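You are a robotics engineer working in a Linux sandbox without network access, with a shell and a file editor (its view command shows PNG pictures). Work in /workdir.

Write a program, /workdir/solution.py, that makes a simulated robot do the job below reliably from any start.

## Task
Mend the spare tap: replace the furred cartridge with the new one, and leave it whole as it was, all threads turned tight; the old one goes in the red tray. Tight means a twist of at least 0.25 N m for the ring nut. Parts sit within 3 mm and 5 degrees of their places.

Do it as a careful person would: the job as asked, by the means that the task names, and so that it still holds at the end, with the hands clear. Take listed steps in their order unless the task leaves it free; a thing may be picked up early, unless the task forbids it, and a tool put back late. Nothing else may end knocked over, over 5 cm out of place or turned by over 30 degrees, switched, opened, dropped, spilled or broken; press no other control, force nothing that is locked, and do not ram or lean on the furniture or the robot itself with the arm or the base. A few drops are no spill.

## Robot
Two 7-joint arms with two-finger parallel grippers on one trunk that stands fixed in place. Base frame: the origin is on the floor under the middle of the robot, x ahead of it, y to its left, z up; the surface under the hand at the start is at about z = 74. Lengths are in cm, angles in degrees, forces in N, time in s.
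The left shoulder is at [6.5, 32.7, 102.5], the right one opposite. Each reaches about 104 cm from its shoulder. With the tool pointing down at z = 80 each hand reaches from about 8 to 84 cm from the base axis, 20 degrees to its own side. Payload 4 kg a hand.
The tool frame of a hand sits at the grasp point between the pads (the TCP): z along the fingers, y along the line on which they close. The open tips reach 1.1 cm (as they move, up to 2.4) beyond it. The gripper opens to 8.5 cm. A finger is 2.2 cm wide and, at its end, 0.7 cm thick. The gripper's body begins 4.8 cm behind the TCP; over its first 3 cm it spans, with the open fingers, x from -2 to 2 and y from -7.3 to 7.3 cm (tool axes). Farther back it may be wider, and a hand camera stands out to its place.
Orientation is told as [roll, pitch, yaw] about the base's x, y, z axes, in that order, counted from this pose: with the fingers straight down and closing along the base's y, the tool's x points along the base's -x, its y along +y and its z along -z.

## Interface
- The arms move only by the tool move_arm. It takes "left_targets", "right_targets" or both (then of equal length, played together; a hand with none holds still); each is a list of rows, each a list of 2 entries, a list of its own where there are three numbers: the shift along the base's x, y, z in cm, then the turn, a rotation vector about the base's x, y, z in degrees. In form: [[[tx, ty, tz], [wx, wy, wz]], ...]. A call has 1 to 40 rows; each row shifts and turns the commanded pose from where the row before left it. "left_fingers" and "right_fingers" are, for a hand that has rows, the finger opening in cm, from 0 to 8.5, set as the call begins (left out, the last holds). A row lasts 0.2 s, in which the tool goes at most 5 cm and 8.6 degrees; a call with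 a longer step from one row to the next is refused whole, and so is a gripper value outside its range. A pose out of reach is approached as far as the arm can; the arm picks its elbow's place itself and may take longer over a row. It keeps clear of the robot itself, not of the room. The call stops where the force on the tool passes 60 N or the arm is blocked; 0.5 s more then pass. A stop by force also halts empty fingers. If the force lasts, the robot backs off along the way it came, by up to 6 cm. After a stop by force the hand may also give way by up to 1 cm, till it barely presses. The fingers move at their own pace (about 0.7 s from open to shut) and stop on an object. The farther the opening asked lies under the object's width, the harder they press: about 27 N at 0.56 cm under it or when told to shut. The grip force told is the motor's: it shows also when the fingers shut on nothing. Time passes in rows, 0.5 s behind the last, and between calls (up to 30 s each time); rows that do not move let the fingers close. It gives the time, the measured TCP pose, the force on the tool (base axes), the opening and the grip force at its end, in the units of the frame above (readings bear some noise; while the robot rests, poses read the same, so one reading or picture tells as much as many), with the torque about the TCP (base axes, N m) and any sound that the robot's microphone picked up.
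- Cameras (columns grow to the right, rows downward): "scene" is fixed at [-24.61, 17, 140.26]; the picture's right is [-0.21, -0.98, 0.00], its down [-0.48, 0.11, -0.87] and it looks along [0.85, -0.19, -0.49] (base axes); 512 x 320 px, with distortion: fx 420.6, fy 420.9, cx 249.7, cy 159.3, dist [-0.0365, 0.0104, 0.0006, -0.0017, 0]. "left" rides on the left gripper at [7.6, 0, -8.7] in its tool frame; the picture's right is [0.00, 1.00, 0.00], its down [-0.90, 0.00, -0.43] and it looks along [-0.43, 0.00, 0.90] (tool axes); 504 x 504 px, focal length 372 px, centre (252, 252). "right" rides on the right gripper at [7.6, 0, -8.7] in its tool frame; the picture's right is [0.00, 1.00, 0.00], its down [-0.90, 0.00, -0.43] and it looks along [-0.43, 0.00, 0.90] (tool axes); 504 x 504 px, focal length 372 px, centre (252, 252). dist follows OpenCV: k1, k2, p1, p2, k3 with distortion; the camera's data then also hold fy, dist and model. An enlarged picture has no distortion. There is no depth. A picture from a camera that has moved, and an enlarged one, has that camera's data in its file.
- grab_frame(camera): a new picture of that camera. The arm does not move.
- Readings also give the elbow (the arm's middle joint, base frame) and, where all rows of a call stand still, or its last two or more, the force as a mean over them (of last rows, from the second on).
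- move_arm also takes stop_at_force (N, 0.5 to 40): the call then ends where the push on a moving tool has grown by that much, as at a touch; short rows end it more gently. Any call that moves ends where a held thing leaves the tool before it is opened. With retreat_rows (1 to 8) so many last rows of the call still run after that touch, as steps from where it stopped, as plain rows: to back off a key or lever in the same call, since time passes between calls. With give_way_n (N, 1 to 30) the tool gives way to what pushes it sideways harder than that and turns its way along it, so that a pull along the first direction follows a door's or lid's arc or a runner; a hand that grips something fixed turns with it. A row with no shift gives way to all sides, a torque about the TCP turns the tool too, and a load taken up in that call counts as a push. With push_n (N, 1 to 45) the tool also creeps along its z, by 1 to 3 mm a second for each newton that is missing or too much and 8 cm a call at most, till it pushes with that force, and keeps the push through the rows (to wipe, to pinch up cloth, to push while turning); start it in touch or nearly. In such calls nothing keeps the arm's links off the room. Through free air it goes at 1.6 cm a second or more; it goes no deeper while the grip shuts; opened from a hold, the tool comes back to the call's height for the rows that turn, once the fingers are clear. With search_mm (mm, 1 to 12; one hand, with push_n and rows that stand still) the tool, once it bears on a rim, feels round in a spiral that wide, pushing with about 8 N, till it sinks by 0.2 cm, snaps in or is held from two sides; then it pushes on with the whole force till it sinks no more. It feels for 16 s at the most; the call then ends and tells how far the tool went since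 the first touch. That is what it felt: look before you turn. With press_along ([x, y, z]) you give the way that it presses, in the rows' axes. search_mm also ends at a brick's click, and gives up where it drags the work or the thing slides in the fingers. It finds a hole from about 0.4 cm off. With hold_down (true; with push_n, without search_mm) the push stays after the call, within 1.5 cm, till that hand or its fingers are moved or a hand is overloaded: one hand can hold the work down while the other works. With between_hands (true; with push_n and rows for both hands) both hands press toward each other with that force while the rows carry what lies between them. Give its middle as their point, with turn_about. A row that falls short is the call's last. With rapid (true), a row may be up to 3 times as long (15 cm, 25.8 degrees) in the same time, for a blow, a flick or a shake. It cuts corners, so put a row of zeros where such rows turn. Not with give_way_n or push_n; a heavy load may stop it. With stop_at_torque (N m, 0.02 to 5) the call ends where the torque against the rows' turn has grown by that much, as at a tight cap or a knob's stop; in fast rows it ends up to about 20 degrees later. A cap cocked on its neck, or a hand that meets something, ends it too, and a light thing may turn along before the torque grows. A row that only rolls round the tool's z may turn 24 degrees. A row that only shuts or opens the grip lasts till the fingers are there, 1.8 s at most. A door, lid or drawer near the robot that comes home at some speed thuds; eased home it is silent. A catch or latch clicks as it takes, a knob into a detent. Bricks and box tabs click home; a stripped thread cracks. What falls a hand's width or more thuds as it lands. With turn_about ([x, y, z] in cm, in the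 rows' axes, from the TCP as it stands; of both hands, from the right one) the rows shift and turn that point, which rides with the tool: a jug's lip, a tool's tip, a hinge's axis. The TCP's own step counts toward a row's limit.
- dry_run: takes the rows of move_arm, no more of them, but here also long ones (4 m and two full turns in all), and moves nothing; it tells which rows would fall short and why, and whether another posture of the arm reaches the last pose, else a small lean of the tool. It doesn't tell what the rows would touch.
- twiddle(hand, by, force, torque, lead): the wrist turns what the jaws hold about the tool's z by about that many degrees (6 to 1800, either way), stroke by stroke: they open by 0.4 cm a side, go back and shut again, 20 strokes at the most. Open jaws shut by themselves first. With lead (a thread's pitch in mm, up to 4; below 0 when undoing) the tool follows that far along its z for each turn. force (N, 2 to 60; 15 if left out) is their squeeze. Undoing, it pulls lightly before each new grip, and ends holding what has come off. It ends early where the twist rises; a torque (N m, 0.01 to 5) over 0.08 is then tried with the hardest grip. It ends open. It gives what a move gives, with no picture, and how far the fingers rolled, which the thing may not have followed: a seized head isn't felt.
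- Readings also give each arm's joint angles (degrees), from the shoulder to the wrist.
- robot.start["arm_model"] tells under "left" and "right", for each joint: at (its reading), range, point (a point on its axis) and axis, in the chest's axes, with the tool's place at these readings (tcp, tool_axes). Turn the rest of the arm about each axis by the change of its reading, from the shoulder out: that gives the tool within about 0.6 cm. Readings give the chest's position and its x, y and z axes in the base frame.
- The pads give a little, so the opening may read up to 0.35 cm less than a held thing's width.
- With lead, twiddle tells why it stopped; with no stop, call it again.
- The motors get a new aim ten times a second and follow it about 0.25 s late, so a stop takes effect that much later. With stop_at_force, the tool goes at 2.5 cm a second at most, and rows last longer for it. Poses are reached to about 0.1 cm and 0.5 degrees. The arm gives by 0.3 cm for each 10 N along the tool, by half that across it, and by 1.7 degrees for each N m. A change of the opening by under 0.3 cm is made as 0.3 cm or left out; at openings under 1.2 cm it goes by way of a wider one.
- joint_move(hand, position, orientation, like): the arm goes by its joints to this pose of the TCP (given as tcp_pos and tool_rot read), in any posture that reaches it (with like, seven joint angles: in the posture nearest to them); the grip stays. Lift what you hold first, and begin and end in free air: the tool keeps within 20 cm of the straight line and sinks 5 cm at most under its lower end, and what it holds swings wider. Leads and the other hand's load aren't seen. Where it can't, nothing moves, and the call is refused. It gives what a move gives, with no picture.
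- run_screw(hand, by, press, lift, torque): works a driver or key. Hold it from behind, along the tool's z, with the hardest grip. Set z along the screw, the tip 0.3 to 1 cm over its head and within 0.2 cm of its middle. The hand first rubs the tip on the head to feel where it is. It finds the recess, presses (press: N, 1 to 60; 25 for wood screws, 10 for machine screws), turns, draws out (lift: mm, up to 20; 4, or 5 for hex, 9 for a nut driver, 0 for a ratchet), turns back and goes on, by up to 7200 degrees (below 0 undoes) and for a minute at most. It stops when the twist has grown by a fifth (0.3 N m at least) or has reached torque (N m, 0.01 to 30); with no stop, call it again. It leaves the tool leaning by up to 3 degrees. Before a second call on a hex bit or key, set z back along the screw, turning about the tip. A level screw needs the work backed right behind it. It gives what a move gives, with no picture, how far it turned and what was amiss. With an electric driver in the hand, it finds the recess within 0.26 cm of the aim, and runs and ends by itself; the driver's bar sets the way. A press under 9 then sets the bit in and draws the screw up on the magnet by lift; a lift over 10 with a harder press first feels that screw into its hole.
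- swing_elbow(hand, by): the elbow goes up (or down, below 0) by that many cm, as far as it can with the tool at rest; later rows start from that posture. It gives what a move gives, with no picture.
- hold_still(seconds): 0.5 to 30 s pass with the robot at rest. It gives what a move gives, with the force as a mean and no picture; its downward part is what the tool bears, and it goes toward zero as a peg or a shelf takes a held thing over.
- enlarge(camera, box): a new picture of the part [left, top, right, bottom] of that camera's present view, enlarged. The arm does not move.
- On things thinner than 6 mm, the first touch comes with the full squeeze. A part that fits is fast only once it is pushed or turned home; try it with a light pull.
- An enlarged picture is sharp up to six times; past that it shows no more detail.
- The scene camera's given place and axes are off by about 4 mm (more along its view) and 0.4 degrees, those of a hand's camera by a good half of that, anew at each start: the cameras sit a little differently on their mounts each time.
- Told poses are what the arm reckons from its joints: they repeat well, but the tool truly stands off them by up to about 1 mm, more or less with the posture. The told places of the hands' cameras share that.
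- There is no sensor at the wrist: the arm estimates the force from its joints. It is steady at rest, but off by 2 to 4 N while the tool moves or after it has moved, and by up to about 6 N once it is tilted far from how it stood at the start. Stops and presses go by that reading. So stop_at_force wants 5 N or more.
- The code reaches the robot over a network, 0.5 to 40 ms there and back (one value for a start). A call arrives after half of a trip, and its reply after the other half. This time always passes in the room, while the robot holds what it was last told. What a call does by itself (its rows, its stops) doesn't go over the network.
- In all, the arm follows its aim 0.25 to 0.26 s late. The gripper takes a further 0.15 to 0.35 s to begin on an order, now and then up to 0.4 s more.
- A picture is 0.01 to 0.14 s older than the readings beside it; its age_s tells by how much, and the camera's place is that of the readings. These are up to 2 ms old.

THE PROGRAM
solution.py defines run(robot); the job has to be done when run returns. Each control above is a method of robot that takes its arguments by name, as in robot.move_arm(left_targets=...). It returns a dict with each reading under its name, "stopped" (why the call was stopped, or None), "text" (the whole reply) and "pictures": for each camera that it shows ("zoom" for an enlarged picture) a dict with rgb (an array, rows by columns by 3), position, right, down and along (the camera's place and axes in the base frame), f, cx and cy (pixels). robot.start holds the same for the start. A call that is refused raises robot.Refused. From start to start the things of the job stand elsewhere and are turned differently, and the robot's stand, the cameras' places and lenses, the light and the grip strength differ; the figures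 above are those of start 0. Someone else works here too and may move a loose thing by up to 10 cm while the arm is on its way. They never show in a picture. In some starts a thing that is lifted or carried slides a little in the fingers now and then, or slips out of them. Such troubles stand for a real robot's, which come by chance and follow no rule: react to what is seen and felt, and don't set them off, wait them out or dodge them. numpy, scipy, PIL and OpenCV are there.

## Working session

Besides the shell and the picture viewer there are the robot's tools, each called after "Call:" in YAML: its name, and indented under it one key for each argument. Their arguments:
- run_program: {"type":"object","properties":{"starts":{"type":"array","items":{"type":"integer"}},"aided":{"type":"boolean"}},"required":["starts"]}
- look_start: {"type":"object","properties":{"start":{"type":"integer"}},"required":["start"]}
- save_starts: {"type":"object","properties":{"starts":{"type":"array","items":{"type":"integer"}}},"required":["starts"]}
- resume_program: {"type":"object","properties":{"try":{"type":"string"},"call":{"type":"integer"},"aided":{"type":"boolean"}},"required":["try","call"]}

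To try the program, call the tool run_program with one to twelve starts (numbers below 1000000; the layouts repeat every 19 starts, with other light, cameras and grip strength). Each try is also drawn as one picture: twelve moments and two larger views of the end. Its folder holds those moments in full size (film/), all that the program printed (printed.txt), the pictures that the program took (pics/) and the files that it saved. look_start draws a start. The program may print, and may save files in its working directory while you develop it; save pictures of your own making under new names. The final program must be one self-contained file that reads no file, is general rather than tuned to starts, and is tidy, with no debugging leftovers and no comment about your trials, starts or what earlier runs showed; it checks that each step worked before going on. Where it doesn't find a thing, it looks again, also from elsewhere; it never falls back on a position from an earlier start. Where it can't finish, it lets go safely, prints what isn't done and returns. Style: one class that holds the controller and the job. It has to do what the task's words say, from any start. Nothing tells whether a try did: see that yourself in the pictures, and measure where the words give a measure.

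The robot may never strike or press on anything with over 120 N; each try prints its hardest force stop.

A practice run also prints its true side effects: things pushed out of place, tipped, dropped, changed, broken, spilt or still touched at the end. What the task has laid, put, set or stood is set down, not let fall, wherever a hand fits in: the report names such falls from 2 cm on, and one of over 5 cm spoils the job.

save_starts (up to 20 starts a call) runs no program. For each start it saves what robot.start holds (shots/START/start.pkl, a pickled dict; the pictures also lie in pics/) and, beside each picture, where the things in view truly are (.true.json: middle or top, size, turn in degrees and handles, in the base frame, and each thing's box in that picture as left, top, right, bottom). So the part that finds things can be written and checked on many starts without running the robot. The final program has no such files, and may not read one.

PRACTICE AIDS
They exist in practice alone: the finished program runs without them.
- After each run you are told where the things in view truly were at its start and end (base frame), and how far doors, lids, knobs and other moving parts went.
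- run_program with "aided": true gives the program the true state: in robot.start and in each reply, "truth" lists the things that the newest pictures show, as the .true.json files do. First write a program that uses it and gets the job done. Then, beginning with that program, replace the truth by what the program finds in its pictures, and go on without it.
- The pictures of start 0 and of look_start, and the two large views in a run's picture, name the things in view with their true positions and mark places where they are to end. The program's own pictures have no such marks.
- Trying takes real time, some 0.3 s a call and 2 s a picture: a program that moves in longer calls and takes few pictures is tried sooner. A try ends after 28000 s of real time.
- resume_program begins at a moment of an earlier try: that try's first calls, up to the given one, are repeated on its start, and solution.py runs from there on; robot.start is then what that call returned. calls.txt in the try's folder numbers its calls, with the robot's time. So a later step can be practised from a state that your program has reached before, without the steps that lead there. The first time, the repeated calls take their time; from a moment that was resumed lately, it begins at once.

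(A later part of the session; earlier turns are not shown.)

```bash
cd /workdir && sed -n 1,420p src/c_job.py
```

```text
# ---------------------------------------------------------------- the hand

DOWN = frame(turn=180 * Y)
ARM_REACH, WRIST_LENGTH, WRIST_RANGE = 71.5, 31.0, 105
LEANS = (0, 8, 16, 24, 32)
PITCH = 0.15
TRIES = 8
# width: between the pads; opening: to pass round it; tips: the fingers' ends over its underside;
# entry: how far over its seat it first meets the tap
PARTS = {"lever": Record(width=4.2, opening=6.4, tips=0.25, entry=1.8),
         "ring nut": Record(width=5.05, opening=7.0, tips=0.4, entry=2.8),
         "old cartridge": Record(width=3.5, opening=5.8, tips=2.7, entry=2.2),
         "new cartridge": Record(width=3.5, opening=5.8, tips=2.7, entry=2.2)}
TRAY_FLOOR = 0.4


def tool_pose(position, yaw, lean=0):
    """The tool pointing down, then leant so that its fingers point toward the camera's side."""
    return frame(position, yaw * Z) @ frame(turn=lean * Y) @ DOWN


def tool_yaw(tools):
    turn = tools @ DOWN
    return np.degrees(np.arctan2(turn[..., 1, 0] - turn[..., 0, 1], turn[..., 0, 0] + turn[..., 1, 1]))


def tool_swing(tool):
    """The rotation vector that is left of a tool's turn once its yaw is taken out."""
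    return Rotation.from_matrix((tool @ DOWN @ frame(turn=-tool_yaw(tool) * Z))[:3, :3]).as_rotvec(degrees=True)


def grasps(name, leans):
    """Tool poses in a part's frame that hold it across its diameter."""
    yaws = (0, 180) if name == "lever" else range(0, 360, 15)
    heights = [PARTS[name].tips + 0.9 * np.cos(np.radians(lean)) + 1.1 * abs(np.sin(np.radians(lean))) for lean in leans]
    return np.array([tool_pose(height * Z, yaw, lean) @ frame(-1.4 * Z) for yaw in yaws for lean, height in zip(leans, heights)])


def hand_points(gap):
    """Points on the parts of the hand that can touch something, in the tool's frame."""
    body = [(x, y, -4.8) for x in (-2, 2) for y in np.linspace(-7.3, 7.3, 7)]
    camera = [(x, y, -8.0) for x in (6, 10) for y in (-4.5, -1.5, 1.5, 4.5)]
    return np.vstack([*finger_pieces(gap)[:4], body, camera, ring(4.6, -10, 10)])


def clearances(heights, points):
    """For each set of points: how far it stays from all on the plan that reaches up to it."""
    levels = TABLE + np.arange(0.0, 17.0, 0.5)
    maps = np.array([cv2.distanceTransform((heights <= level).astype(np.uint8), cv2.DIST_L2, 3) / 4 for level in levels])
    level = np.clip((points[..., 2] - TABLE - 0.4) // 0.5, 0, len(levels) - 1).astype(int)
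    column, row = np.moveaxis(np.clip(np.round(project(PLAN, points)), 0, np.array(PLAN.size[::-1]) - 1).astype(int), -1, 0)
    return np.where(points[..., 2] > TABLE + 0.1, np.minimum(maps[level, row, column], 20), -5).min(-1)


def spread(poses, points):
    """The points as each of the poses carries them."""
    return points @ np.swapaxes(poses[..., :3, :3], -1, -2) + poses[..., None, :3, 3]


class TapMender:
    """Drives one arm through the job; the other is kept out of the way."""

    def __init__(self, robot):
        self.robot = robot
        self.reading = robot.start
        self.hand = "right"
        self.aims = {hand: self.tool(hand) for hand in SIDE}
        self.mounts = {hand: np.eye(4) for hand in SIDE}
        self.ground = np.zeros(PLAN.size, bool)
        self.sightings = []
        self.tap = None
        self.places = {}
        self.held = None
        self.grip = None
        self.undone = ["lever off", "ring nut off", "old cartridge in the red tray", "new cartridge in",
                       "ring nut on and tight", "lever on"]

    # ------------------------------------------------------------ moving

    def call(self, control, **arguments):
        self.reading = {**self.reading, **getattr(self.robot, control)(**arguments)}
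        return self.reading

    def told(self, quantity):
        return self.reading[f"{self.hand}_{quantity}"]

    def tool(self, hand=None):
        """The measured pose of a hand's tool."""
        hand = hand or self.hand
        pose = frame(self.reading[f"{hand}_tcp_pos"])
        pose[:3, :3] = Rotation.from_euler("xyz", self.reading[f"{hand}_tool_rot"], degrees=True).as_matrix()
        return pose @ DOWN

    @property
    def aim(self):
        return self.aims[self.hand]

    def shoulder(self, hand=None):
        return np.array([6.5, 32.7 * SIDE[hand or self.hand], 102.5])

    def roll_to(self, goal):
        """The change of yaw that leads to the goal within the range of the last joint."""
        sweep = bearing(goal[:3, 3] - self.shoulder()) - bearing(self.aim[:3, 3] - self.shoulder())
        middle = SIDE[self.hand] * self.told("joint angles")[6] + wrapped(sweep)
        return middle + wrapped(tool_yaw(goal) - tool_yaw(self.aim) - middle)

    def move(self, goal, step=3.0, roll=None, roll_step=8.0, fingers=None, **guard):
        """Moves the tool straight to a pose. Returns whether it got there without a stop."""
        start, roll = self.aim, self.roll_to(goal) if roll is None else roll
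        way, swing = goal[:3, 3] - start[:3, 3], tool_swing(goal) - tool_swing(start)
        count = int(max(1, np.ceil(np.linalg.norm(way) / step), np.ceil((abs(roll) + np.linalg.norm(swing)) / roll_step)))
        path = [frame(start[:3, 3] + part * way, tool_swing(start) + part * swing)
                @ tool_pose((0, 0, 0), tool_yaw(start) + part * roll) for part in np.linspace(0, 1, count + 1)]
        rows = [[(b - a)[:3, 3].tolist(), Rotation.from_matrix(b[:3, :3] @ a[:3, :3].T).as_rotvec(degrees=True).tolist()]
                for a, b in zip(path, path[1:])]
        if fingers is not None:
            guard[f"{self.hand}_fingers"] = fingers
        for first in range(0, count, 40):
            reply = self.call("move_arm", **{f"{self.hand}_targets": rows[first:first + 40]}, **guard)
            self.aims[self.hand] = self.tool() if reply["stopped"] else path[min(first + 40, count)]
            if self.held and ("left the tool" in (reply["stopped"] or "") or not self.grips(self.held)):
                self.note_loss()
                return False
            if reply["stopped"]:
                return False
        return True

    def rise(self, height, **options):
        return self.move(shifted(self.aim, height * Z), roll=0, **options)

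    def set_fingers(self, opening):
        self.call("move_arm", **{f"{self.hand}_targets": [[[0, 0, 0], [0, 0, 0]]] * 3, f"{self.hand}_fingers": opening})

    def cruise(self):
        """The height at which the tool and what it holds pass over all that stands on the table."""
        lever_on = self.tap is None or self.on_tap("lever")
        return TABLE + (20.5 if lever_on else 18.0)

    def travel(self, goal, fingers=None):
        """Goes up, across and down to a pose in free air."""
        here, there = self.aim[2, 3], goal[2, 3]
        height = max(self.cruise(), there) if apart(self.aim[:3, 3], goal[:3, 3]) > 1.5 else there
        if here < height - 0.5 and here < self.cruise() and not self.rise(min(height, self.cruise()) - here):
            return False
        height = max(height, min(here, TABLE + 30)) if apart(self.aim[:3, 3], goal[:3, 3]) > 12 else height
        if not self.move(shifted(goal, (height - there) * Z), fingers=fingers):
            return False
        return height <= there or self.move(goal, step=2.0)

    def settle_on(self, goal):
        """Trims the aim until the measured pose is the goal."""
        for _ in range(2):
            error = goal @ inverse(self.tool())
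            trim = shifted(frame(turn=Rotation.from_matrix(error[:3, :3]).as_rotvec(degrees=True)) @ shifted(self.aim, -self.aim[:3, 3]),
                           self.aim[:3, 3] + (goal - self.tool())[:3, 3])
            if np.linalg.norm((goal - self.tool())[:3, 3]) < 0.025:
                break
            if not self.move(trim):
                return False
        return True

    def clear_arm(self):
        """Takes the present arm up and to its own side."""
        rest = tool_pose((28, 32 * SIDE[self.hand], TABLE + 38), 90 * SIDE[self.hand])
        self.rise(max(0.0, self.cruise() - self.aim[2, 3]))
        self.move(shifted(self.aim, ((rest - self.aim)[:3, 3] * (0.3, 0.0, 0.7))))
        self.move(rest)

    # ------------------------------------------------------------ choosing poses

    def strain(self, tools):
        """How awkward these tool poses are for the arm."""
        wrist = tools[..., :3, 3] - WRIST_LENGTH * tools[..., :3, 2] - self.shoulder()
        wrist[..., 2] += np.maximum(self.cruise() - tools[..., 2, 3], 0)
        twist = wrapped(tool_yaw(tools) - np.degrees(np.arctan2(wrist[..., 1], wrist[..., 0])) - 180)
        lean = np.degrees(np.arccos(np.clip(-tools[..., 2, 2], -1, 1)))
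        return (5 * np.maximum(np.linalg.norm(wrist, axis=-1) - ARM_REACH, 0) + lean / 12
                + np.maximum(np.abs(twist) - 90, 0) ** 2 / 600)

    def height_maps(self, without):
        """The heights on the plan of the known things, and of all else that is not bare table."""
        known, prints = np.zeros(PLAN.size), np.zeros(PLAN.size, bool)
        for name, pose in self.things():
            for piece in convex_pieces(SHAPES[name]):
                points = carried(pose, piece)
                area = covered(PLAN, [points])
                prints |= area
                if name != without:
                    known = np.maximum(known, area * points[:, 2].max())
        return known, ~(self.ground | grown(prints, 4)) * (TABLE + 5.0)

    def crowding(self, name, tools):
        """How near the open hand comes to other things at these tool poses."""
        points = spread(tools, hand_points(PARTS[name].opening))
        known, clutter = (clearances(heights, points) for heights in self.height_maps(name))
        return 10 * np.maximum(1.0 - known, 0) + 0.3 * np.maximum(2.5 - known, 0) + 2 * np.maximum(1.5 - clutter, 0)

    def burden(self, name, tools, goals=None):
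        cost = self.strain(tools)
        return cost if goals is not None and goals.on_tap else cost + self.crowding(name, tools)

    def turning(self, tools):
        return np.abs(wrapped(tool_yaw(tools) - tool_yaw(self.aim))) / 400

    def choose_grasp(self, name, goals):
        """The tool pose that takes a part best from where it is to one of the goals."""
        holds = grasps(name, LEANS)
        tools = self.places[name] @ holds
        cost = self.strain(tools) + self.turning(tools) + (0 if self.on_tap(name) else self.crowding(name, tools))
        onward = self.burden(name, goals.poses[:, None] @ holds, goals) + goals.costs[:, None]
        return tools[np.argmin(cost + onward.min(0))]

    def choose_goal(self, goals):
        """The goal that is best reached with the held part, or None if its grasp suits none."""
        tools = goals.poses @ inverse(self.grip)
        best = np.argmin(self.burden(self.held, tools, goals) + goals.costs + self.turning(tools))
        return goals.poses[best] if self.strain(tools[best]) < 9 else None

    def viewpoint(self, point, height):
        """An easy tool pose at this height whose axis passes through the point."""
        tools = np.array([tool_pose(point, yaw, lean) @ frame((point[2] - height) / np.cos(np.radians(lean)) * Z)
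                          for yaw in tool_yaw(self.aim) + np.arange(0, 360, 15) for lean in LEANS])
        return tools[np.argmin(self.strain(tools) + self.turning(tools))]

    def parking_goals(self, name):
        """Free places on the table near the tap."""
        spots = [self.tap[:3, 3] + radius * heading(angle) for radius in np.arange(9, 26, 1.5) for angle in range(0, 360, 10)]
        yaws = range(0, 360, 30)
        poses = np.array([frame(spot, yaw * Z) for spot in spots for yaw in (yaws if name == "lever" else [0])])
        outline = np.vstack([ring(PARTS[name].width / 2, 0.5, 10)] + [[(x, 0, 0.5) for x in (4, 6, 8)]] * (name == "lever"))
        known, clutter = (clearances(heights, spread(poses, outline)) for heights in self.height_maps(name))
        costs = (0.4 * np.maximum(4.0 - known, 0) ** 2 + 0.25 * np.maximum(5.5 - clutter, 0) ** 2
                 + 0.12 * np.linalg.norm(poses[:, :3, 3] - self.tap[:3, 3], axis=1)
                 + 0.5 * np.maximum(np.linalg.norm((poses[:, :3, 3] - self.shoulder())[:, :2], axis=1) - 63, 0))
        best = np.argsort(costs)[:120 if name == "lever" else 12]
        turns = [0] if name == "lever" else yaws
        return Record(poses=np.array([pose @ frame(turn=yaw * Z) for pose in poses[best] for yaw in turns]),
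                      costs=np.repeat(costs[best], len(turns)), on_tap=False)

    def tray_goals(self, name):
        poses = np.array([self.places["tray"] @ frame(TRAY_FLOOR * Z, yaw * Z) for yaw in range(0, 360, 15)])
        return Record(poses=poses, costs=np.zeros(len(poses)), on_tap=False)

    def tap_goals(self, name):
        yaws = [0] if name == "lever" else range(0, 360, 15)
        poses = np.array([self.tap @ frame(SEAT[name] * Z, yaw * Z) for yaw in yaws])
        return Record(poses=poses, costs=np.zeros(len(poses)), on_tap=True)

    # ------------------------------------------------------------ looking

    def things(self, without=None):
        """All that is known to be there, with its pose."""
        found = list(self.places.items()) + ([] if self.tap is None else assembled(self.tap, ["base", "body"]))
        if self.held:
            found.append((self.held, self.tool() @ self.grip))
        return [(name, pose) for name, pose in found if name != without]

    def on_tap(self, name):
        pose = self.places.get(name)
        return pose is not None and apart(pose[:3, 3], self.tap[:3, 3]) < 1.5 and pose[2, 3] > TABLE + 5

    def make_view(self, picture, hand):
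        """A picture with its camera, colour masks and edges. Notes where it shows bare table."""
        told = frame(picture["position"])
        told[:3, :3] = Rotation.from_matrix(np.array([picture[axis] for axis in ("right", "down", "along")]).T).as_matrix()
        rgb = np.ascontiguousarray(picture["rgb"])
        centre = np.array([picture["cx"], picture["cy"]]) - 0.5
        if np.any(picture.get("dist")):
            lens = np.array([[picture["f"], 0, centre[0]], [0, picture["f"], centre[1]], [0, 0, 1]])
            rgb = cv2.undistort(rgb, lens, np.array(picture["dist"], float))
        view = Record(told=told, camera=told @ self.mounts[hand], focal=picture["f"], centre=centre,
                      size=rgb.shape[:2], masks=colour_masks(rgb), tensor=edge_tensor(rgb))
        fingers = [carried(self.tool(hand), piece) for piece in finger_pieces(self.reading[f"{hand}_finger_gap"])]
        view.clear = (~grown(covered(view, fingers), 5)).astype(np.float32)
        seen = rectified(view, view.clear * ~grown(silhouette(view, self.things()), 5), TABLE) > 0.99
        self.ground[seen] = rectified(view, view.masks["table"], TABLE)[seen] > 0.5
        return view

    def look(self):
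        return self.make_view(self.call("grab_frame", camera=self.hand)["pictures"][self.hand], self.hand)

    def survey_poses(self):
        """High viewpoints that together cover the table before the robot."""
        side = SIDE[self.hand]
        return [tool_pose((x, y * side, TABLE + 34), yaw * side)
                for x, y, yaw in ((42, -2, 45), (48, -8, 90), (56, 8, 180), (44, 18, 250), (36, 8, 180), (58, 18, 90))]

    def survey(self):
        """Finds the tap, the tray and the new cartridge, and picks the arm that reaches them best."""
        best = {}

        def take_in(views):
            for view in views:
                self.tap = find_tap(view) if self.tap is None else self.tap
            others = [] if self.tap is None else assembled(self.tap, WHOLE_TAP)
            for view, name in product(views, ("tray", "new cartridge")):
                found = find_thing(view, name, RESTS[name], others)
                if found and found.support > 0.4 and found.score + found.sight > best.get(name, 0):
                    best[name], self.places[name] = found.score + found.sight, found.pose
            return self.tap is not None and len(best) == 2

        complete = take_in([self.make_view(self.robot.start["pictures"][hand], hand) for hand in SIDE])
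        if not complete:
            self.hand = "left"
            self.clear_arm()
            self.hand = "right"
            complete = any(self.travel(pose) and take_in([self.look()]) for pose in self.survey_poses())
        if not complete:
            raise RuntimeError("the tap, the tray or the new cartridge was not found")
        points = [self.tap[:3, 3]] + [pose[:3, 3] for pose in self.places.values()]
        worker, idle = sorted(SIDE, key=lambda hand: max(apart(point, self.shoulder(hand)) for point in points))
        self.hand = idle
        self.clear_arm()
        self.hand = worker
        self.places.update(assembled(self.tap, ["old cartridge", "ring nut", "lever"]))

    def sight_tap(self, names, reach):
        """Fits these parts of the tap in a new picture, to refine its place and the camera's mounting."""
        view = self.look()
        things = assembled(self.tap, names)
        others = [thing for thing in self.things() if thing[0] not in names]
        pose, _ = fit_edges(view, things, [reach * X, reach * Y], [4 * Z], others)
        tap = pose @ inverse(things[0][1]) @ self.tap
        things = assembled(tap, names)
        pose, support = fit_edges(view, things, [0.3 * X, 0.3 * Y, 0.5 * Z], [1.5 * Z], others)
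        if support > 0.35:
            tap = pose @ inverse(things[0][1]) @ tap
            self.sightings.append((view.told, carried(inverse(view.camera), carried(tap, 11 * Z)), bearing(tap[:, 0])))
            self.solve_sightings()
        return support > 0.35

    def solve_sightings(self):
        """Least squares for the tap's axis and the error in the camera's mounting."""
        rows = [np.diag([4, 4, 4, 230, 230, 230, 0, 0])]
        values = [np.zeros(8)]
        for camera, point, _ in self.sightings:
            axes, ray = camera[:3, :3], camera[:3, :3] @ point / np.linalg.norm(point)
            weight = 50 * np.eye(3) - 38 * np.outer(ray, ray)
            rows.append(weight @ np.hstack([axes, axes @ np.cross(np.eye(3), point).T, -np.eye(3)[:, :2]]))
            values.append(weight @ ((TABLE + 11) * Z - carried(camera, point)))
        solution = np.linalg.lstsq(np.vstack(rows), np.concatenate(values), rcond=None)[0]
        self.mounts[self.hand] = frame(solution[:3], np.degrees(solution[3:6]))
        yaw = bearing(sum(heading(yaw) for _, _, yaw in self.sightings))
        tap = frame((*solution[6:], TABLE), yaw * Z)
        for name in [name for name in self.places if self.on_tap(name)]:
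            self.places[name] = tap @ inverse(self.tap) @ self.places[name]
        self.tap = tap

    def measure_tap(self):
        """Looks at the tap from three sides, which also shows how the camera sits on the hand."""
        middle = bearing(self.tap[:3, 3] - self.shoulder()) + 180
        for turn in (-110, 0, 110, 55, -55):
            self.travel(tool_pose(self.tap[:3, 3] + 21 * Z, middle + turn * SIDE[self.hand]), fingers=8.5)
            self.sight_tap(WHOLE_TAP, 1.0)
            if len(self.sightings) == 3:
                return
        raise RuntimeError("the tap could not be measured")

    def seen_on_tap(self, view, name):
        """The pose of a part that sits on the tap, seated or not, or None."""
        others = self.things(without=name)
        seat = self.tap @ frame(SEAT[name] * Z)
        yaws = [0] if name != "lever" else [0, *range(20, 360, 20)]
        trials = []
        for lift, yaw in product((0.4, 1.4, 2.4), yaws):
            trials.append(fit_edges(view, [(name, seat @ frame(lift * Z, yaw * Z))], [0.04 * X, 0.04 * Y, 0.6 * Z],
                                    [11 * Z] * (name == "lever"), others))
            if trials[-1][1] > 0.5:
                break
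        pose, support = max(trials, key=lambda trial: trial[1])
        colour = share(view.masks[SHAPES[name].colour], silhouette(view, [(name, pose)]) & (view.clear > 0))
        self.note("ontap", name, pose, support, colour)
        return pose if support > 0.36 and colour > 0.3 else None

    def note(self, *a):
        pass

    def recognise(self, view, name):
        """Updates a thing's place from this view. Returns how much of it is in sight."""
        if name in PARTS and apart(self.aim[:3, 3] + 8 * self.aim[:3, 2], self.tap[:3, 3]) < 4:
            pose = self.seen_on_tap(view, name)
            if pose is not None:
                self.places[name] = pose
                return 1.0
        others = [thing for thing in self.things(without=name) if thing[0] != "tray"]
        found = None if self.on_tap(name) else match(view, name, self.places[name], others)
        if not found or found.score < 1.5:
            found = find_thing(view, name, RESTS[name], others)
        self.note("find", name, found)
        if found:
            self.places[name] = found.pose
        return found.sight if found else 0.0

    def locate(self, name):
        """Looks for a thing where it last was, then all around, until it is seen from close above."""
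        for _ in range(2):
            last = self.places[name][:3, 3]
            searches = [self.viewpoint(last, self.cruise()), self.viewpoint(last, TABLE + 32),
                        self.viewpoint(self.tap[:3, 3] + 10 * Z, self.cruise()), *self.survey_poses()]
            while searches:
                if not self.travel(searches.pop(0), fingers=None if self.held else 8.5):
                    return False
                expected = self.aim[:3, 3] + self.aim[:3, 2] * (self.aim[2, 3] - last[2]) / -self.aim[2, 2]
                if self.recognise(self.look(), name):
                    if apart(self.places[name][:3, 3], expected) < 3 and self.aim[2, 3] < self.cruise() + 1:
                        return True
                    if apart(self.places[name][:3, 3], last) > 1:
                        last = self.places[name][:3, 3]
                        searches.insert(0, self.viewpoint(last, self.cruise()))
        raise RuntimeError(f"the {name} was not found")

    def measure_grip(self):
        """Finds how the held part sits between the fingers. Returns the view."""
        view, tool = self.look(), self.tool()
        between = Record(**{**vars(view), "clear": np.ones(view.size, np.float32)})
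        pose = tool @ self.grip
        across, along = np.cross(tool[:3, 1], pose[:3, 2]), pose[:3, 2]
        turns = [along] * (self.held == "lever")
```

```bash
cd /workdir && sed -n '421,$p' src/c_job.py; cat dev/wrap.py dev/build.sh dev/vt.py
```

```text
        pose, _ = fit_edges(between, [(self.held, pose)], [0.7 * across, 0.9 * along], [14 * t for t in turns])
        pose, support = fit_edges(between, [(self.held, pose)], [0.12 * across, 0.12 * along, 0.12 * tool[:3, 1]], [2 * t for t in turns])
        self.note("grip", self.held, pose, support)
        if support > 0.25:
            self.grip = inverse(tool) @ pose
        return view

    # ------------------------------------------------------------ handling

    def grips(self, name):
        return abs(self.told("finger_gap") - PARTS[name].width) < 0.45

    def note_loss(self):
        """The held part is gone; it will be looked for under the hand."""
        name, self.held = self.held, None
        pose = self.tool() @ self.grip
        over_tap = apart(pose[:3, 3], self.tap[:3, 3]) < 1.5
        self.places[name] = frame((*pose[:2, 3], TABLE + SEAT[name] * over_tap), bearing(pose[:, 0]) * Z)
        print(f"The {name} slipped out of the fingers; looking for it.")
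        self.set_fingers(PARTS[name].opening)

    def close_on(self, name):
        """Shuts the fingers on a part. Returns whether they hold it."""
        self.set_fingers(0)
        if not self.grips(name):
            self.set_fingers(PARTS[name].opening)
            return False
        self.held, self.grip = name, inverse(self.tool()) @ self.places.pop(name)
        self.grip[1, 3] = 0
        return True

    def let_go(self):
        name, self.held = self.held, None
        self.places[name] = self.tool() @ self.grip
        self.set_fingers(PARTS[name].opening)

    def pick(self, name, goals):
        """Takes a part, checking on the way down that it is still there. Returns whether it is held."""
        grasp = self.choose_grasp(name, goals)
        top = carried(self.places[name], np.vstack(convex_pieces(SHAPES[name])))[:, 2].max()
        hover = max(top + 2.2 - grasp[2, 3], 1.5)
        if not self.travel(shifted(grasp, hover * Z), fingers=PARTS[name].opening):
            return False
        if self.on_tap(name):
            return self.move(grasp, step=0.5, stop_at_force=9) and self.settle_on(grasp) and self.close_on(name)
        for _ in range(2):
            others = [thing for thing in self.things(without=name) if thing[0] != "tray"]
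            found = match(self.look(), name, self.places[name], others)
            self.note("track", name, found)
            if not found or apart(found.pose[:3, 3], self.places[name][:3, 3]) > 0.6:
                return False
            grasp, self.places[name] = found.pose @ inverse(self.places[name]) @ grasp, found.pose
            if not self.move(grasp, step=0.5, stop_at_force=8):
                return False
        return self.close_on(name)

    def lower(self, goal, slack, **options):
        """Lowers the held part until it bears on something. Returns how far over the goal it stands."""
        gap = (self.tool() @ self.grip)[2, 3] - goal[2, 3]
        if gap <= slack + 0.1 or self.rise(slack - gap, step=0.5, stop_at_force=7):
            self.rise(-min(gap, slack) - 0.3, step=0.08, stop_at_force=6)
        return (self.tool() @ self.grip)[2, 3] - goal[2, 3]

    def hold_over(self, goal, height):
        """Brings the held part over a goal and lines it up with it. Returns the view from there, or None."""
        if not self.travel(shifted(goal, height * Z) @ inverse(self.grip)):
            return None
        view = self.measure_grip()
        target = shifted(goal, height * Z) @ inverse(self.grip)
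        return view if self.move(target) and self.settle_on(target) else None

    def set_down(self, goal):
        """Stands the held part at the goal. Returns whether it was let go there."""
        if self.hold_over(goal, 3.0) is None:
            return False
        over = self.lower(goal, 0.4)
        self.note("setdown", over)
        if self.held and abs(over) < 0.35:
            name = self.held
            self.let_go()
            self.places[name] = goal
            return True
        return False

    def park(self):
        """Stands the held part on a free place of the table."""
        for _ in range(3):
            goal = self.choose_goal(self.parking_goals(self.held))
            if goal is None or self.set_down(goal) or not self.held:
                return
            self.rise(3.0)
            self.ground &= ~grown(silhouette(PLAN, [(self.held, goal)]), 4)

    def lay_in_tray(self):
        """Stands the held cartridge in the middle of the tray."""
        for _ in range(3):
            goal = self.choose_goal(self.tray_goals(self.held))
            if goal is None:
                return
            tray = self.places["tray"]
            if not self.travel(shifted(goal, (self.cruise() - TABLE - 6) * Z) @ inverse(self.grip)):
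                return
            if not self.recognise(self.look(), "tray"):
                if not self.locate("tray"):
                    return
            elif apart(self.places["tray"][:3, 3], tray[:3, 3]) < 2:
                goal = shifted(goal, (self.places["tray"] - tray)[:3, 3])
                if self.set_down(goal) or not self.held:
                    return

    def insert(self):
        """Lowers the held part onto the tap. Returns whether it went in."""
        name = self.held
        goal = self.choose_goal(self.tap_goals(name))
        if goal is None:
            return False
        rest = {"ring nut": 0.45, "lever": 0.2}.get(name, 0.0)
        for _ in range(3):
            if self.hold_over(goal, PARTS[name].entry + (3.2 if name == "ring nut" else 0.9)) is None:
                return False
            over = self.lower(shifted(goal, rest * Z), PARTS[name].entry + 0.3 - rest)
            self.note("insert", name, over)
            if not self.held or over < 0.3:
                return bool(self.held)
        return False

    def stroke(self, angle, **options):
        """Turns the tool about the tap's axis, following the thread. Returns how far it turned."""
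        start = tool_yaw(self.aim)
        joint = self.told("joint angles")[6]
        climb = PITCH * angle / 360 if self.held else 0.0
        axis = self.tap[:3, 3]
        goal = frame(axis + climb * Z, angle * Z) @ frame(-axis) @ self.aim
        done = self.move(goal, roll=angle, **options)
        self.note("stroke", angle, done, SIDE[self.hand] * (joint - self.told("joint angles")[6]))
        return done

    def room_to_turn(self, way):
        """How far the wrist can still turn anticlockwise (way 1) or clockwise (way -1), with that sign."""
        return way * WRIST_RANGE - wrapped(tool_yaw(self.aim) - bearing(self.tap[:3, 3] - self.shoulder()) - 180)

    def regrip_nut(self, turn):
        """Lets the nut go, turns the open hand and takes the nut again."""
        self.let_go()
        self.stroke(turn, roll_step=20)
        nut = self.places["ring nut"]
        grasp = tool_pose((*self.tap[:2, 3], nut[2, 3] + PARTS["ring nut"].tips + 2.3), tool_yaw(self.aim))
        self.places["ring nut"] = frame((*self.tap[:2, 3], nut[2, 3]))
        return self.move(grasp) and self.settle_on(grasp) and self.close_on("ring nut")

    def comes_off(self):
        """Tries the held nut with a light pull."""
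        start = self.tool()[2, 3]
        self.rise(0.4, step=0.1)
        free = self.tool()[2, 3] - start > 0.15
        self.note("pull", self.tool()[2, 3] - start, self.told("wrist_force"))
        if self.held and not free:
            self.rise(-0.4)
        return free

    def unscrew(self):
        """Turns the held nut until it lifts off. Returns whether it is free and still held."""
        for _ in range(10):
            if self.comes_off() or not self.held:
                return bool(self.held)
            if not self.regrip_nut(self.room_to_turn(-1)):
                return False
            self.stroke(self.room_to_turn(1), roll_step=15)
        raise RuntimeError("the ring nut does not come off")

    def screw_tight(self):
        """Runs the held nut down and tightens it. Returns whether it met a firm stop."""
        stalls = 0
        for _ in range(14):
            if abs(self.room_to_turn(-1)) < 90 and not self.regrip_nut(self.room_to_turn(1)):
                return False
            if self.stroke(self.room_to_turn(-1), roll_step=6, stop_at_torque=0.35):
                continue
            if not self.held or not self.regrip_nut(min(70, self.room_to_turn(1))):
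                return False
            stalls += 1
            if not self.stroke(-45, roll_step=1.5, stop_at_torque=0.7) or stalls == 3:
                return bool(self.held)
        return False

    def bring(self, name, goals, put, arrived):
        """Takes a part and puts it somewhere, as often as it takes until it is seen to have arrived."""
        for _ in range(TRIES):
            self.locate(name)
            if arrived(name):
                return
            from_tap = self.on_tap(name)
            if not self.pick(name, goals(name)):
                continue
            if from_tap and name == "ring nut" and not self.unscrew():
                continue
            if self.rise(1.2, step=0.1 if from_tap else 0.3):
                put()
            if self.held:
                self.park()
            if self.held:
                raise RuntimeError(f"no place was found to put the {name} down")
        raise RuntimeError(f"the {name} could not be brought to its place")

    # ------------------------------------------------------------ the job

    def seated(self, name, tolerance=0.3):
        return self.on_tap(name) and abs(self.places[name][2, 3] - TABLE - SEAT[name]) < tolerance

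    def in_tray(self, name):
        if self.on_tap(name):
            return False
        self.recognise(self.look(), "tray")
        middle = carried(inverse(self.places["tray"]) @ self.places[name], 2.5 * Z)
        return abs(middle[0]) < 3.8 and abs(middle[1]) < 3.0

    def fit_cartridge(self):
        if self.insert():
            self.let_go()

    def fit_nut(self):
        if self.insert():
            self.tight = self.screw_tight()
            if self.held:
                self.let_go()

    def fit_lever(self):
        if self.insert():
            self.rise(-1.0, step=0.1, stop_at_force=28)
            self.snapped = "snap" in self.reading["text"]
            if self.held:
                self.let_go()

    def mend(self):
        self.tight = self.snapped = False
        self.survey()
        self.measure_tap()
        off = lambda name: not self.on_tap(name)
        steps = [("lever", self.parking_goals, self.park, off),
                 ("ring nut", self.parking_goals, self.park, off),
                 ("old cartridge", self.tray_goals, self.lay_in_tray, self.in_tray),
                 ("new cartridge", self.tap_goals, self.fit_cartridge, self.seated),
                 ("ring nut", self.tap_goals, self.fit_nut, lambda name: self.seated(name) and self.tight),
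                 ("lever", self.tap_goals, self.fit_lever, lambda name: self.seated(name) and self.snapped)]
        for step in steps:
            self.bring(*step)
            self.undone.pop(0)
        self.clear_arm()


def run(robot):
    TapMender(robot).mend()


# ===== development wrapper (logging only) =====
import pickle, contextlib, traceback, sys, time
np.set_printoptions(suppress=True)
TN={'lever':'tap lever','ring nut':'ring nut','old cartridge':'old cartridge','new cartridge':'new cartridge','tray':'red tray'}
MID={'lever':(3.5,0,2.05),'ring nut':(0,0,1.65),'old cartridge':(0,0,3.4),'new cartridge':(0,0,3.4),'tray':(0,0,0.4)}
class Dev(TapMender):
    def __init__(s,robot):
        s.tr={}; s.n=0; s.nl=0; s.seen(robot.start); super().__init__(robot)
    def seen(s,r):
        for t in r.get('truth',[]):
            if t['name']=='red tray' and 'top' not in t: continue
            n=t['name']
            if 'cartridge' in n and n!='new cartridge': n='old cartridge'
            s.tr[n]=t
    def call(s,control,**k):
        r=super().call(control,**k); s.seen(r); s.n+=1; h=s.hand
        who=[f.name for f in traceback.extract_stack()[:-1] if f.name not in('call','move','run','mend','<module>','bring','<genexpr>','look')][-2:]
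        ex=[l[:150] for l in r['text'].split('\n') if not l.startswith(('t:','left_','right_','chest')) and 'joints allow' not in l and l.strip()]
        if control=='move_arm':
            print(f"{s.n:3d} {r['t']:6.1f} {'/'.join(who):24s} {h[0]}",r[h+'_tcp_pos'],r[h+'_tool_rot'],'F',r[h+'_wrist_force'],'Mz',r[h+'_moment'][2],'g',r[h+'_finger_gap'],'J57',r[h+'_joint angles'][4],r[h+'_joint angles'][6],'E',[round(x) for x in r[h+'_elbow']], ('>> '+' | '.join(ex)) if ex else '')
        return r
    def make_view(s,p,hand):
        v=super().make_view(p,hand); s.nl+=1
        who=[f.name for f in traceback.extract_stack()[:-1] if f.name not in('look','run','mend','<module>','bring')][-1]
        cv2.imwrite(f'v{s.nl:02d}.png',np.asarray(p['rgb'])[...,::-1])
        pickle.dump(dict(pic={k:x for k,x in p.items() if k!='rgb'},hand=hand,r={k:x for k,x in s.reading.items() if k not in('pictures','arm_model')},truth=dict(s.tr),places=dict(s.places),tap=s.tap,held=s.held,grip=s.grip,mount=s.mounts[hand],who=who),open(f'v{s.nl:02d}.pkl','wb'))
        print(f'    v{s.nl:02d} {who}')
        return v
    def err(s,name,pose):
        t=s.tr.get(TN[name]); c=carried(pose,MID[name]); o=f'at {np.round(pose[:3,3],2)} yaw {bearing(pose[:,0]):.1f} tilt {tilt(pose):.0f}'
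        if t is None: return o
        return o+f" err {np.round(c-np.array(t.get('centre',t.get('top'))),2)}"+(f" eyaw {wrapped(bearing(pose[:,0])+90-t['yaw']):.1f}" if name=='lever' else '')+(f" ttilt {t['tilt']}" if t.get('tilt') else '')
    def note(s,kind,*a):
        if kind in('ontap','grip'): print('  #',kind,a[0],s.err(a[0],a[1]),np.round(a[2:],2), ('in tool %s'%np.round(carried(inverse(s.tool()),a[1][:3,3]),2)) if kind=='grip' else '')
        elif kind in('find','track'): print('  #',kind,a[0],*([None] if not a[1] else [s.err(a[0],a[1].pose),'c %.2f s %.2f v %.2f'%(a[1].colour,a[1].support,a[1].sight)]))
        else: print('  #',kind,*[np.round(x,2) if isinstance(x,float) else x for x in a],*(['nut',s.tr['ring nut']['centre'][2],s.tr['ring nut']['yaw']] if kind=='stroke' and 'ring nut' in s.tr else []))
    def solve_sightings(s):
        super().solve_sightings(); m=s.mounts[s.hand]
        res=[np.round(carried(c@m,p)-carried(s.tap,11*Z),2).tolist() for c,p,_ in s.sightings]
        print('  # tap',np.round(s.tap[:2,3],2),'yaws',[round(y,1) for *_,y in s.sightings],'mount',np.round(m[:3,3],2),np.round(Rotation.from_matrix(m[:3,:3]).as_rotvec(degrees=True),2),'res',res,'true',s.tr.get('ring nut',{}).get('centre'))
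def run(robot):
    with open('log.txt','w') as f, contextlib.redirect_stdout(f):
        d=Dev(robot); t=time.process_time()
        try: d.mend(); msg='done'
        except Exception as e: traceback.print_exc(file=f); msg='FAIL '+repr(e)
    log=open('log.txt').read()
    print(msg,d.undone,d.hand,'calls',d.n,'looks',d.nl,'t',d.reading['t'],'cpu %.0f'%(time.process_time()-t),'slips',log.count('slipped'))
#!/bin/bash
cd /workdir; cat src/a_head.py src/b_find.py src/c_job.py dev/wrap.py > solution.py; python3 -c "import solution" ; rm -rf __pycache__
import sys,pickle,json,glob
exec(open('/workdir/src/a_head.py').read()+open('/workdir/src/b_find.py').read())
DOWN=frame(turn=180*Y)
def mkview(p):
    cam=np.eye(4); cam[:3,0]=p['right'];cam[:3,1]=p['down'];cam[:3,2]=p['along'];cam[:3,3]=p['position']
    u,_,vt=np.linalg.svd(cam[:3,:3]); cam[:3,:3]=u@vt
    rgb=np.asarray(p['rgb'])
    return Record(rgb=rgb,camera=cam,focal=p['f'],centre=np.array([p['cx'],p['cy']])-0.5,size=rgb.shape[:2],tensor=edge_tensor(rgb),clear=np.ones(rgb.shape[:2],np.float32),masks=colour_masks(rgb))
def load(f):
    d=pickle.load(open(f,'rb')); v=mkview(d[0]); v.r=d[1]; return v
def draw(v,things,others=(),k=2,box=None,S=None):
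    pts,n=visible_edges(v,things,others); uv=project(v,pts)
    if box is None:
        c=(uv.max(0)+uv.min(0))/2; h=(uv.max(0)-uv.min(0)).max()/2*1.15+6
    else: c,h=np.array(box[:2]),box[2]
    S=S or 500; k=S/(2*h)
    M=np.array([[k,0,S/2-k*c[0]],[0,k,S/2-k*c[1]]])
    im=cv2.warpAffine(np.ascontiguousarray(v.rgb[...,::-1]),M,(S,S),flags=cv2.INTER_CUBIC)
    for q in uv@M[:,:2].T+M[:,2]: cv2.circle(im,tuple(np.round(q*8).astype(int).tolist()),6,(255,0,255),-1,cv2.LINE_AA,3)
    return im
def sheet(ims,cols=3,f='/workdir/tmp/a.png'):
    ims=list(ims)
    while len(ims)%cols: ims.append(ims[0]*0)
    cv2.imwrite(f,np.vstack([np.hstack(ims[i:i+cols]) for i in range(0,len(ims),cols)]))

def toolof(r,h):
    T=np.eye(4); T[:3,:3]=Rotation.from_euler('xyz',r[h+'_tool_rot'],degrees=True).as_matrix(); T[:3,3]=r[h+'_tcp_pos']; return T@DOWN
def maskfingers(v,r,h):
    T=toolof(r,h); v.clear=(~grown(covered(v,[carried(T,p) for p in finger_pieces(r[h+'_finger_gap'])]),5)).astype(np.float32); return v
def starts():
    for i in range(19):
        s=pickle.load(open(f'/workdir/shots/{i}/start.pkl','rb')); T={}
        for c in ['scene','left','right']:
            for t in json.load(open(f'/workdir/shots/{i}/pics/000_{c}.true.json'))['things']:
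                if t['name']=='red tray' and 'top' not in t: continue
                T[t['name']]=t
        for h in SIDE: yield i,h,maskfingers(mkview(s['pictures'][h]),s,h),T
np.set_printoptions(suppress=True,precision=2,linewidth=200)
TN={'lever':'tap lever','ring nut':'ring nut','old cartridge':'old cartridge','new cartridge':'new cartridge','tray':'red tray'}
MID={'lever':(3.5,0,2.05),'ring nut':(0,0,1.65),'old cartridge':(0,0,3.4),'new cartridge':(0,0,3.4),'tray':(0,0,0.4)}
def lv(f,mount=None):
    d=pickle.load(open(f,'rb')); p=dict(d['pic']); p['rgb']=cv2.imread(f[:-3]+'png')[...,::-1].copy()
    v=mkview(p); v.told=v.camera.copy(); v.camera=v.told@(d['mount'] if mount is None else mount); v.d=Record(**d); v.tool=toolof(d['r'],d['hand']); v.f=f
    if d['who']!='measure_grip': maskfingers(v,d['r'],d['hand'])
    return v
def meta(f): return Record(**pickle.load(open(f,'rb')))
```

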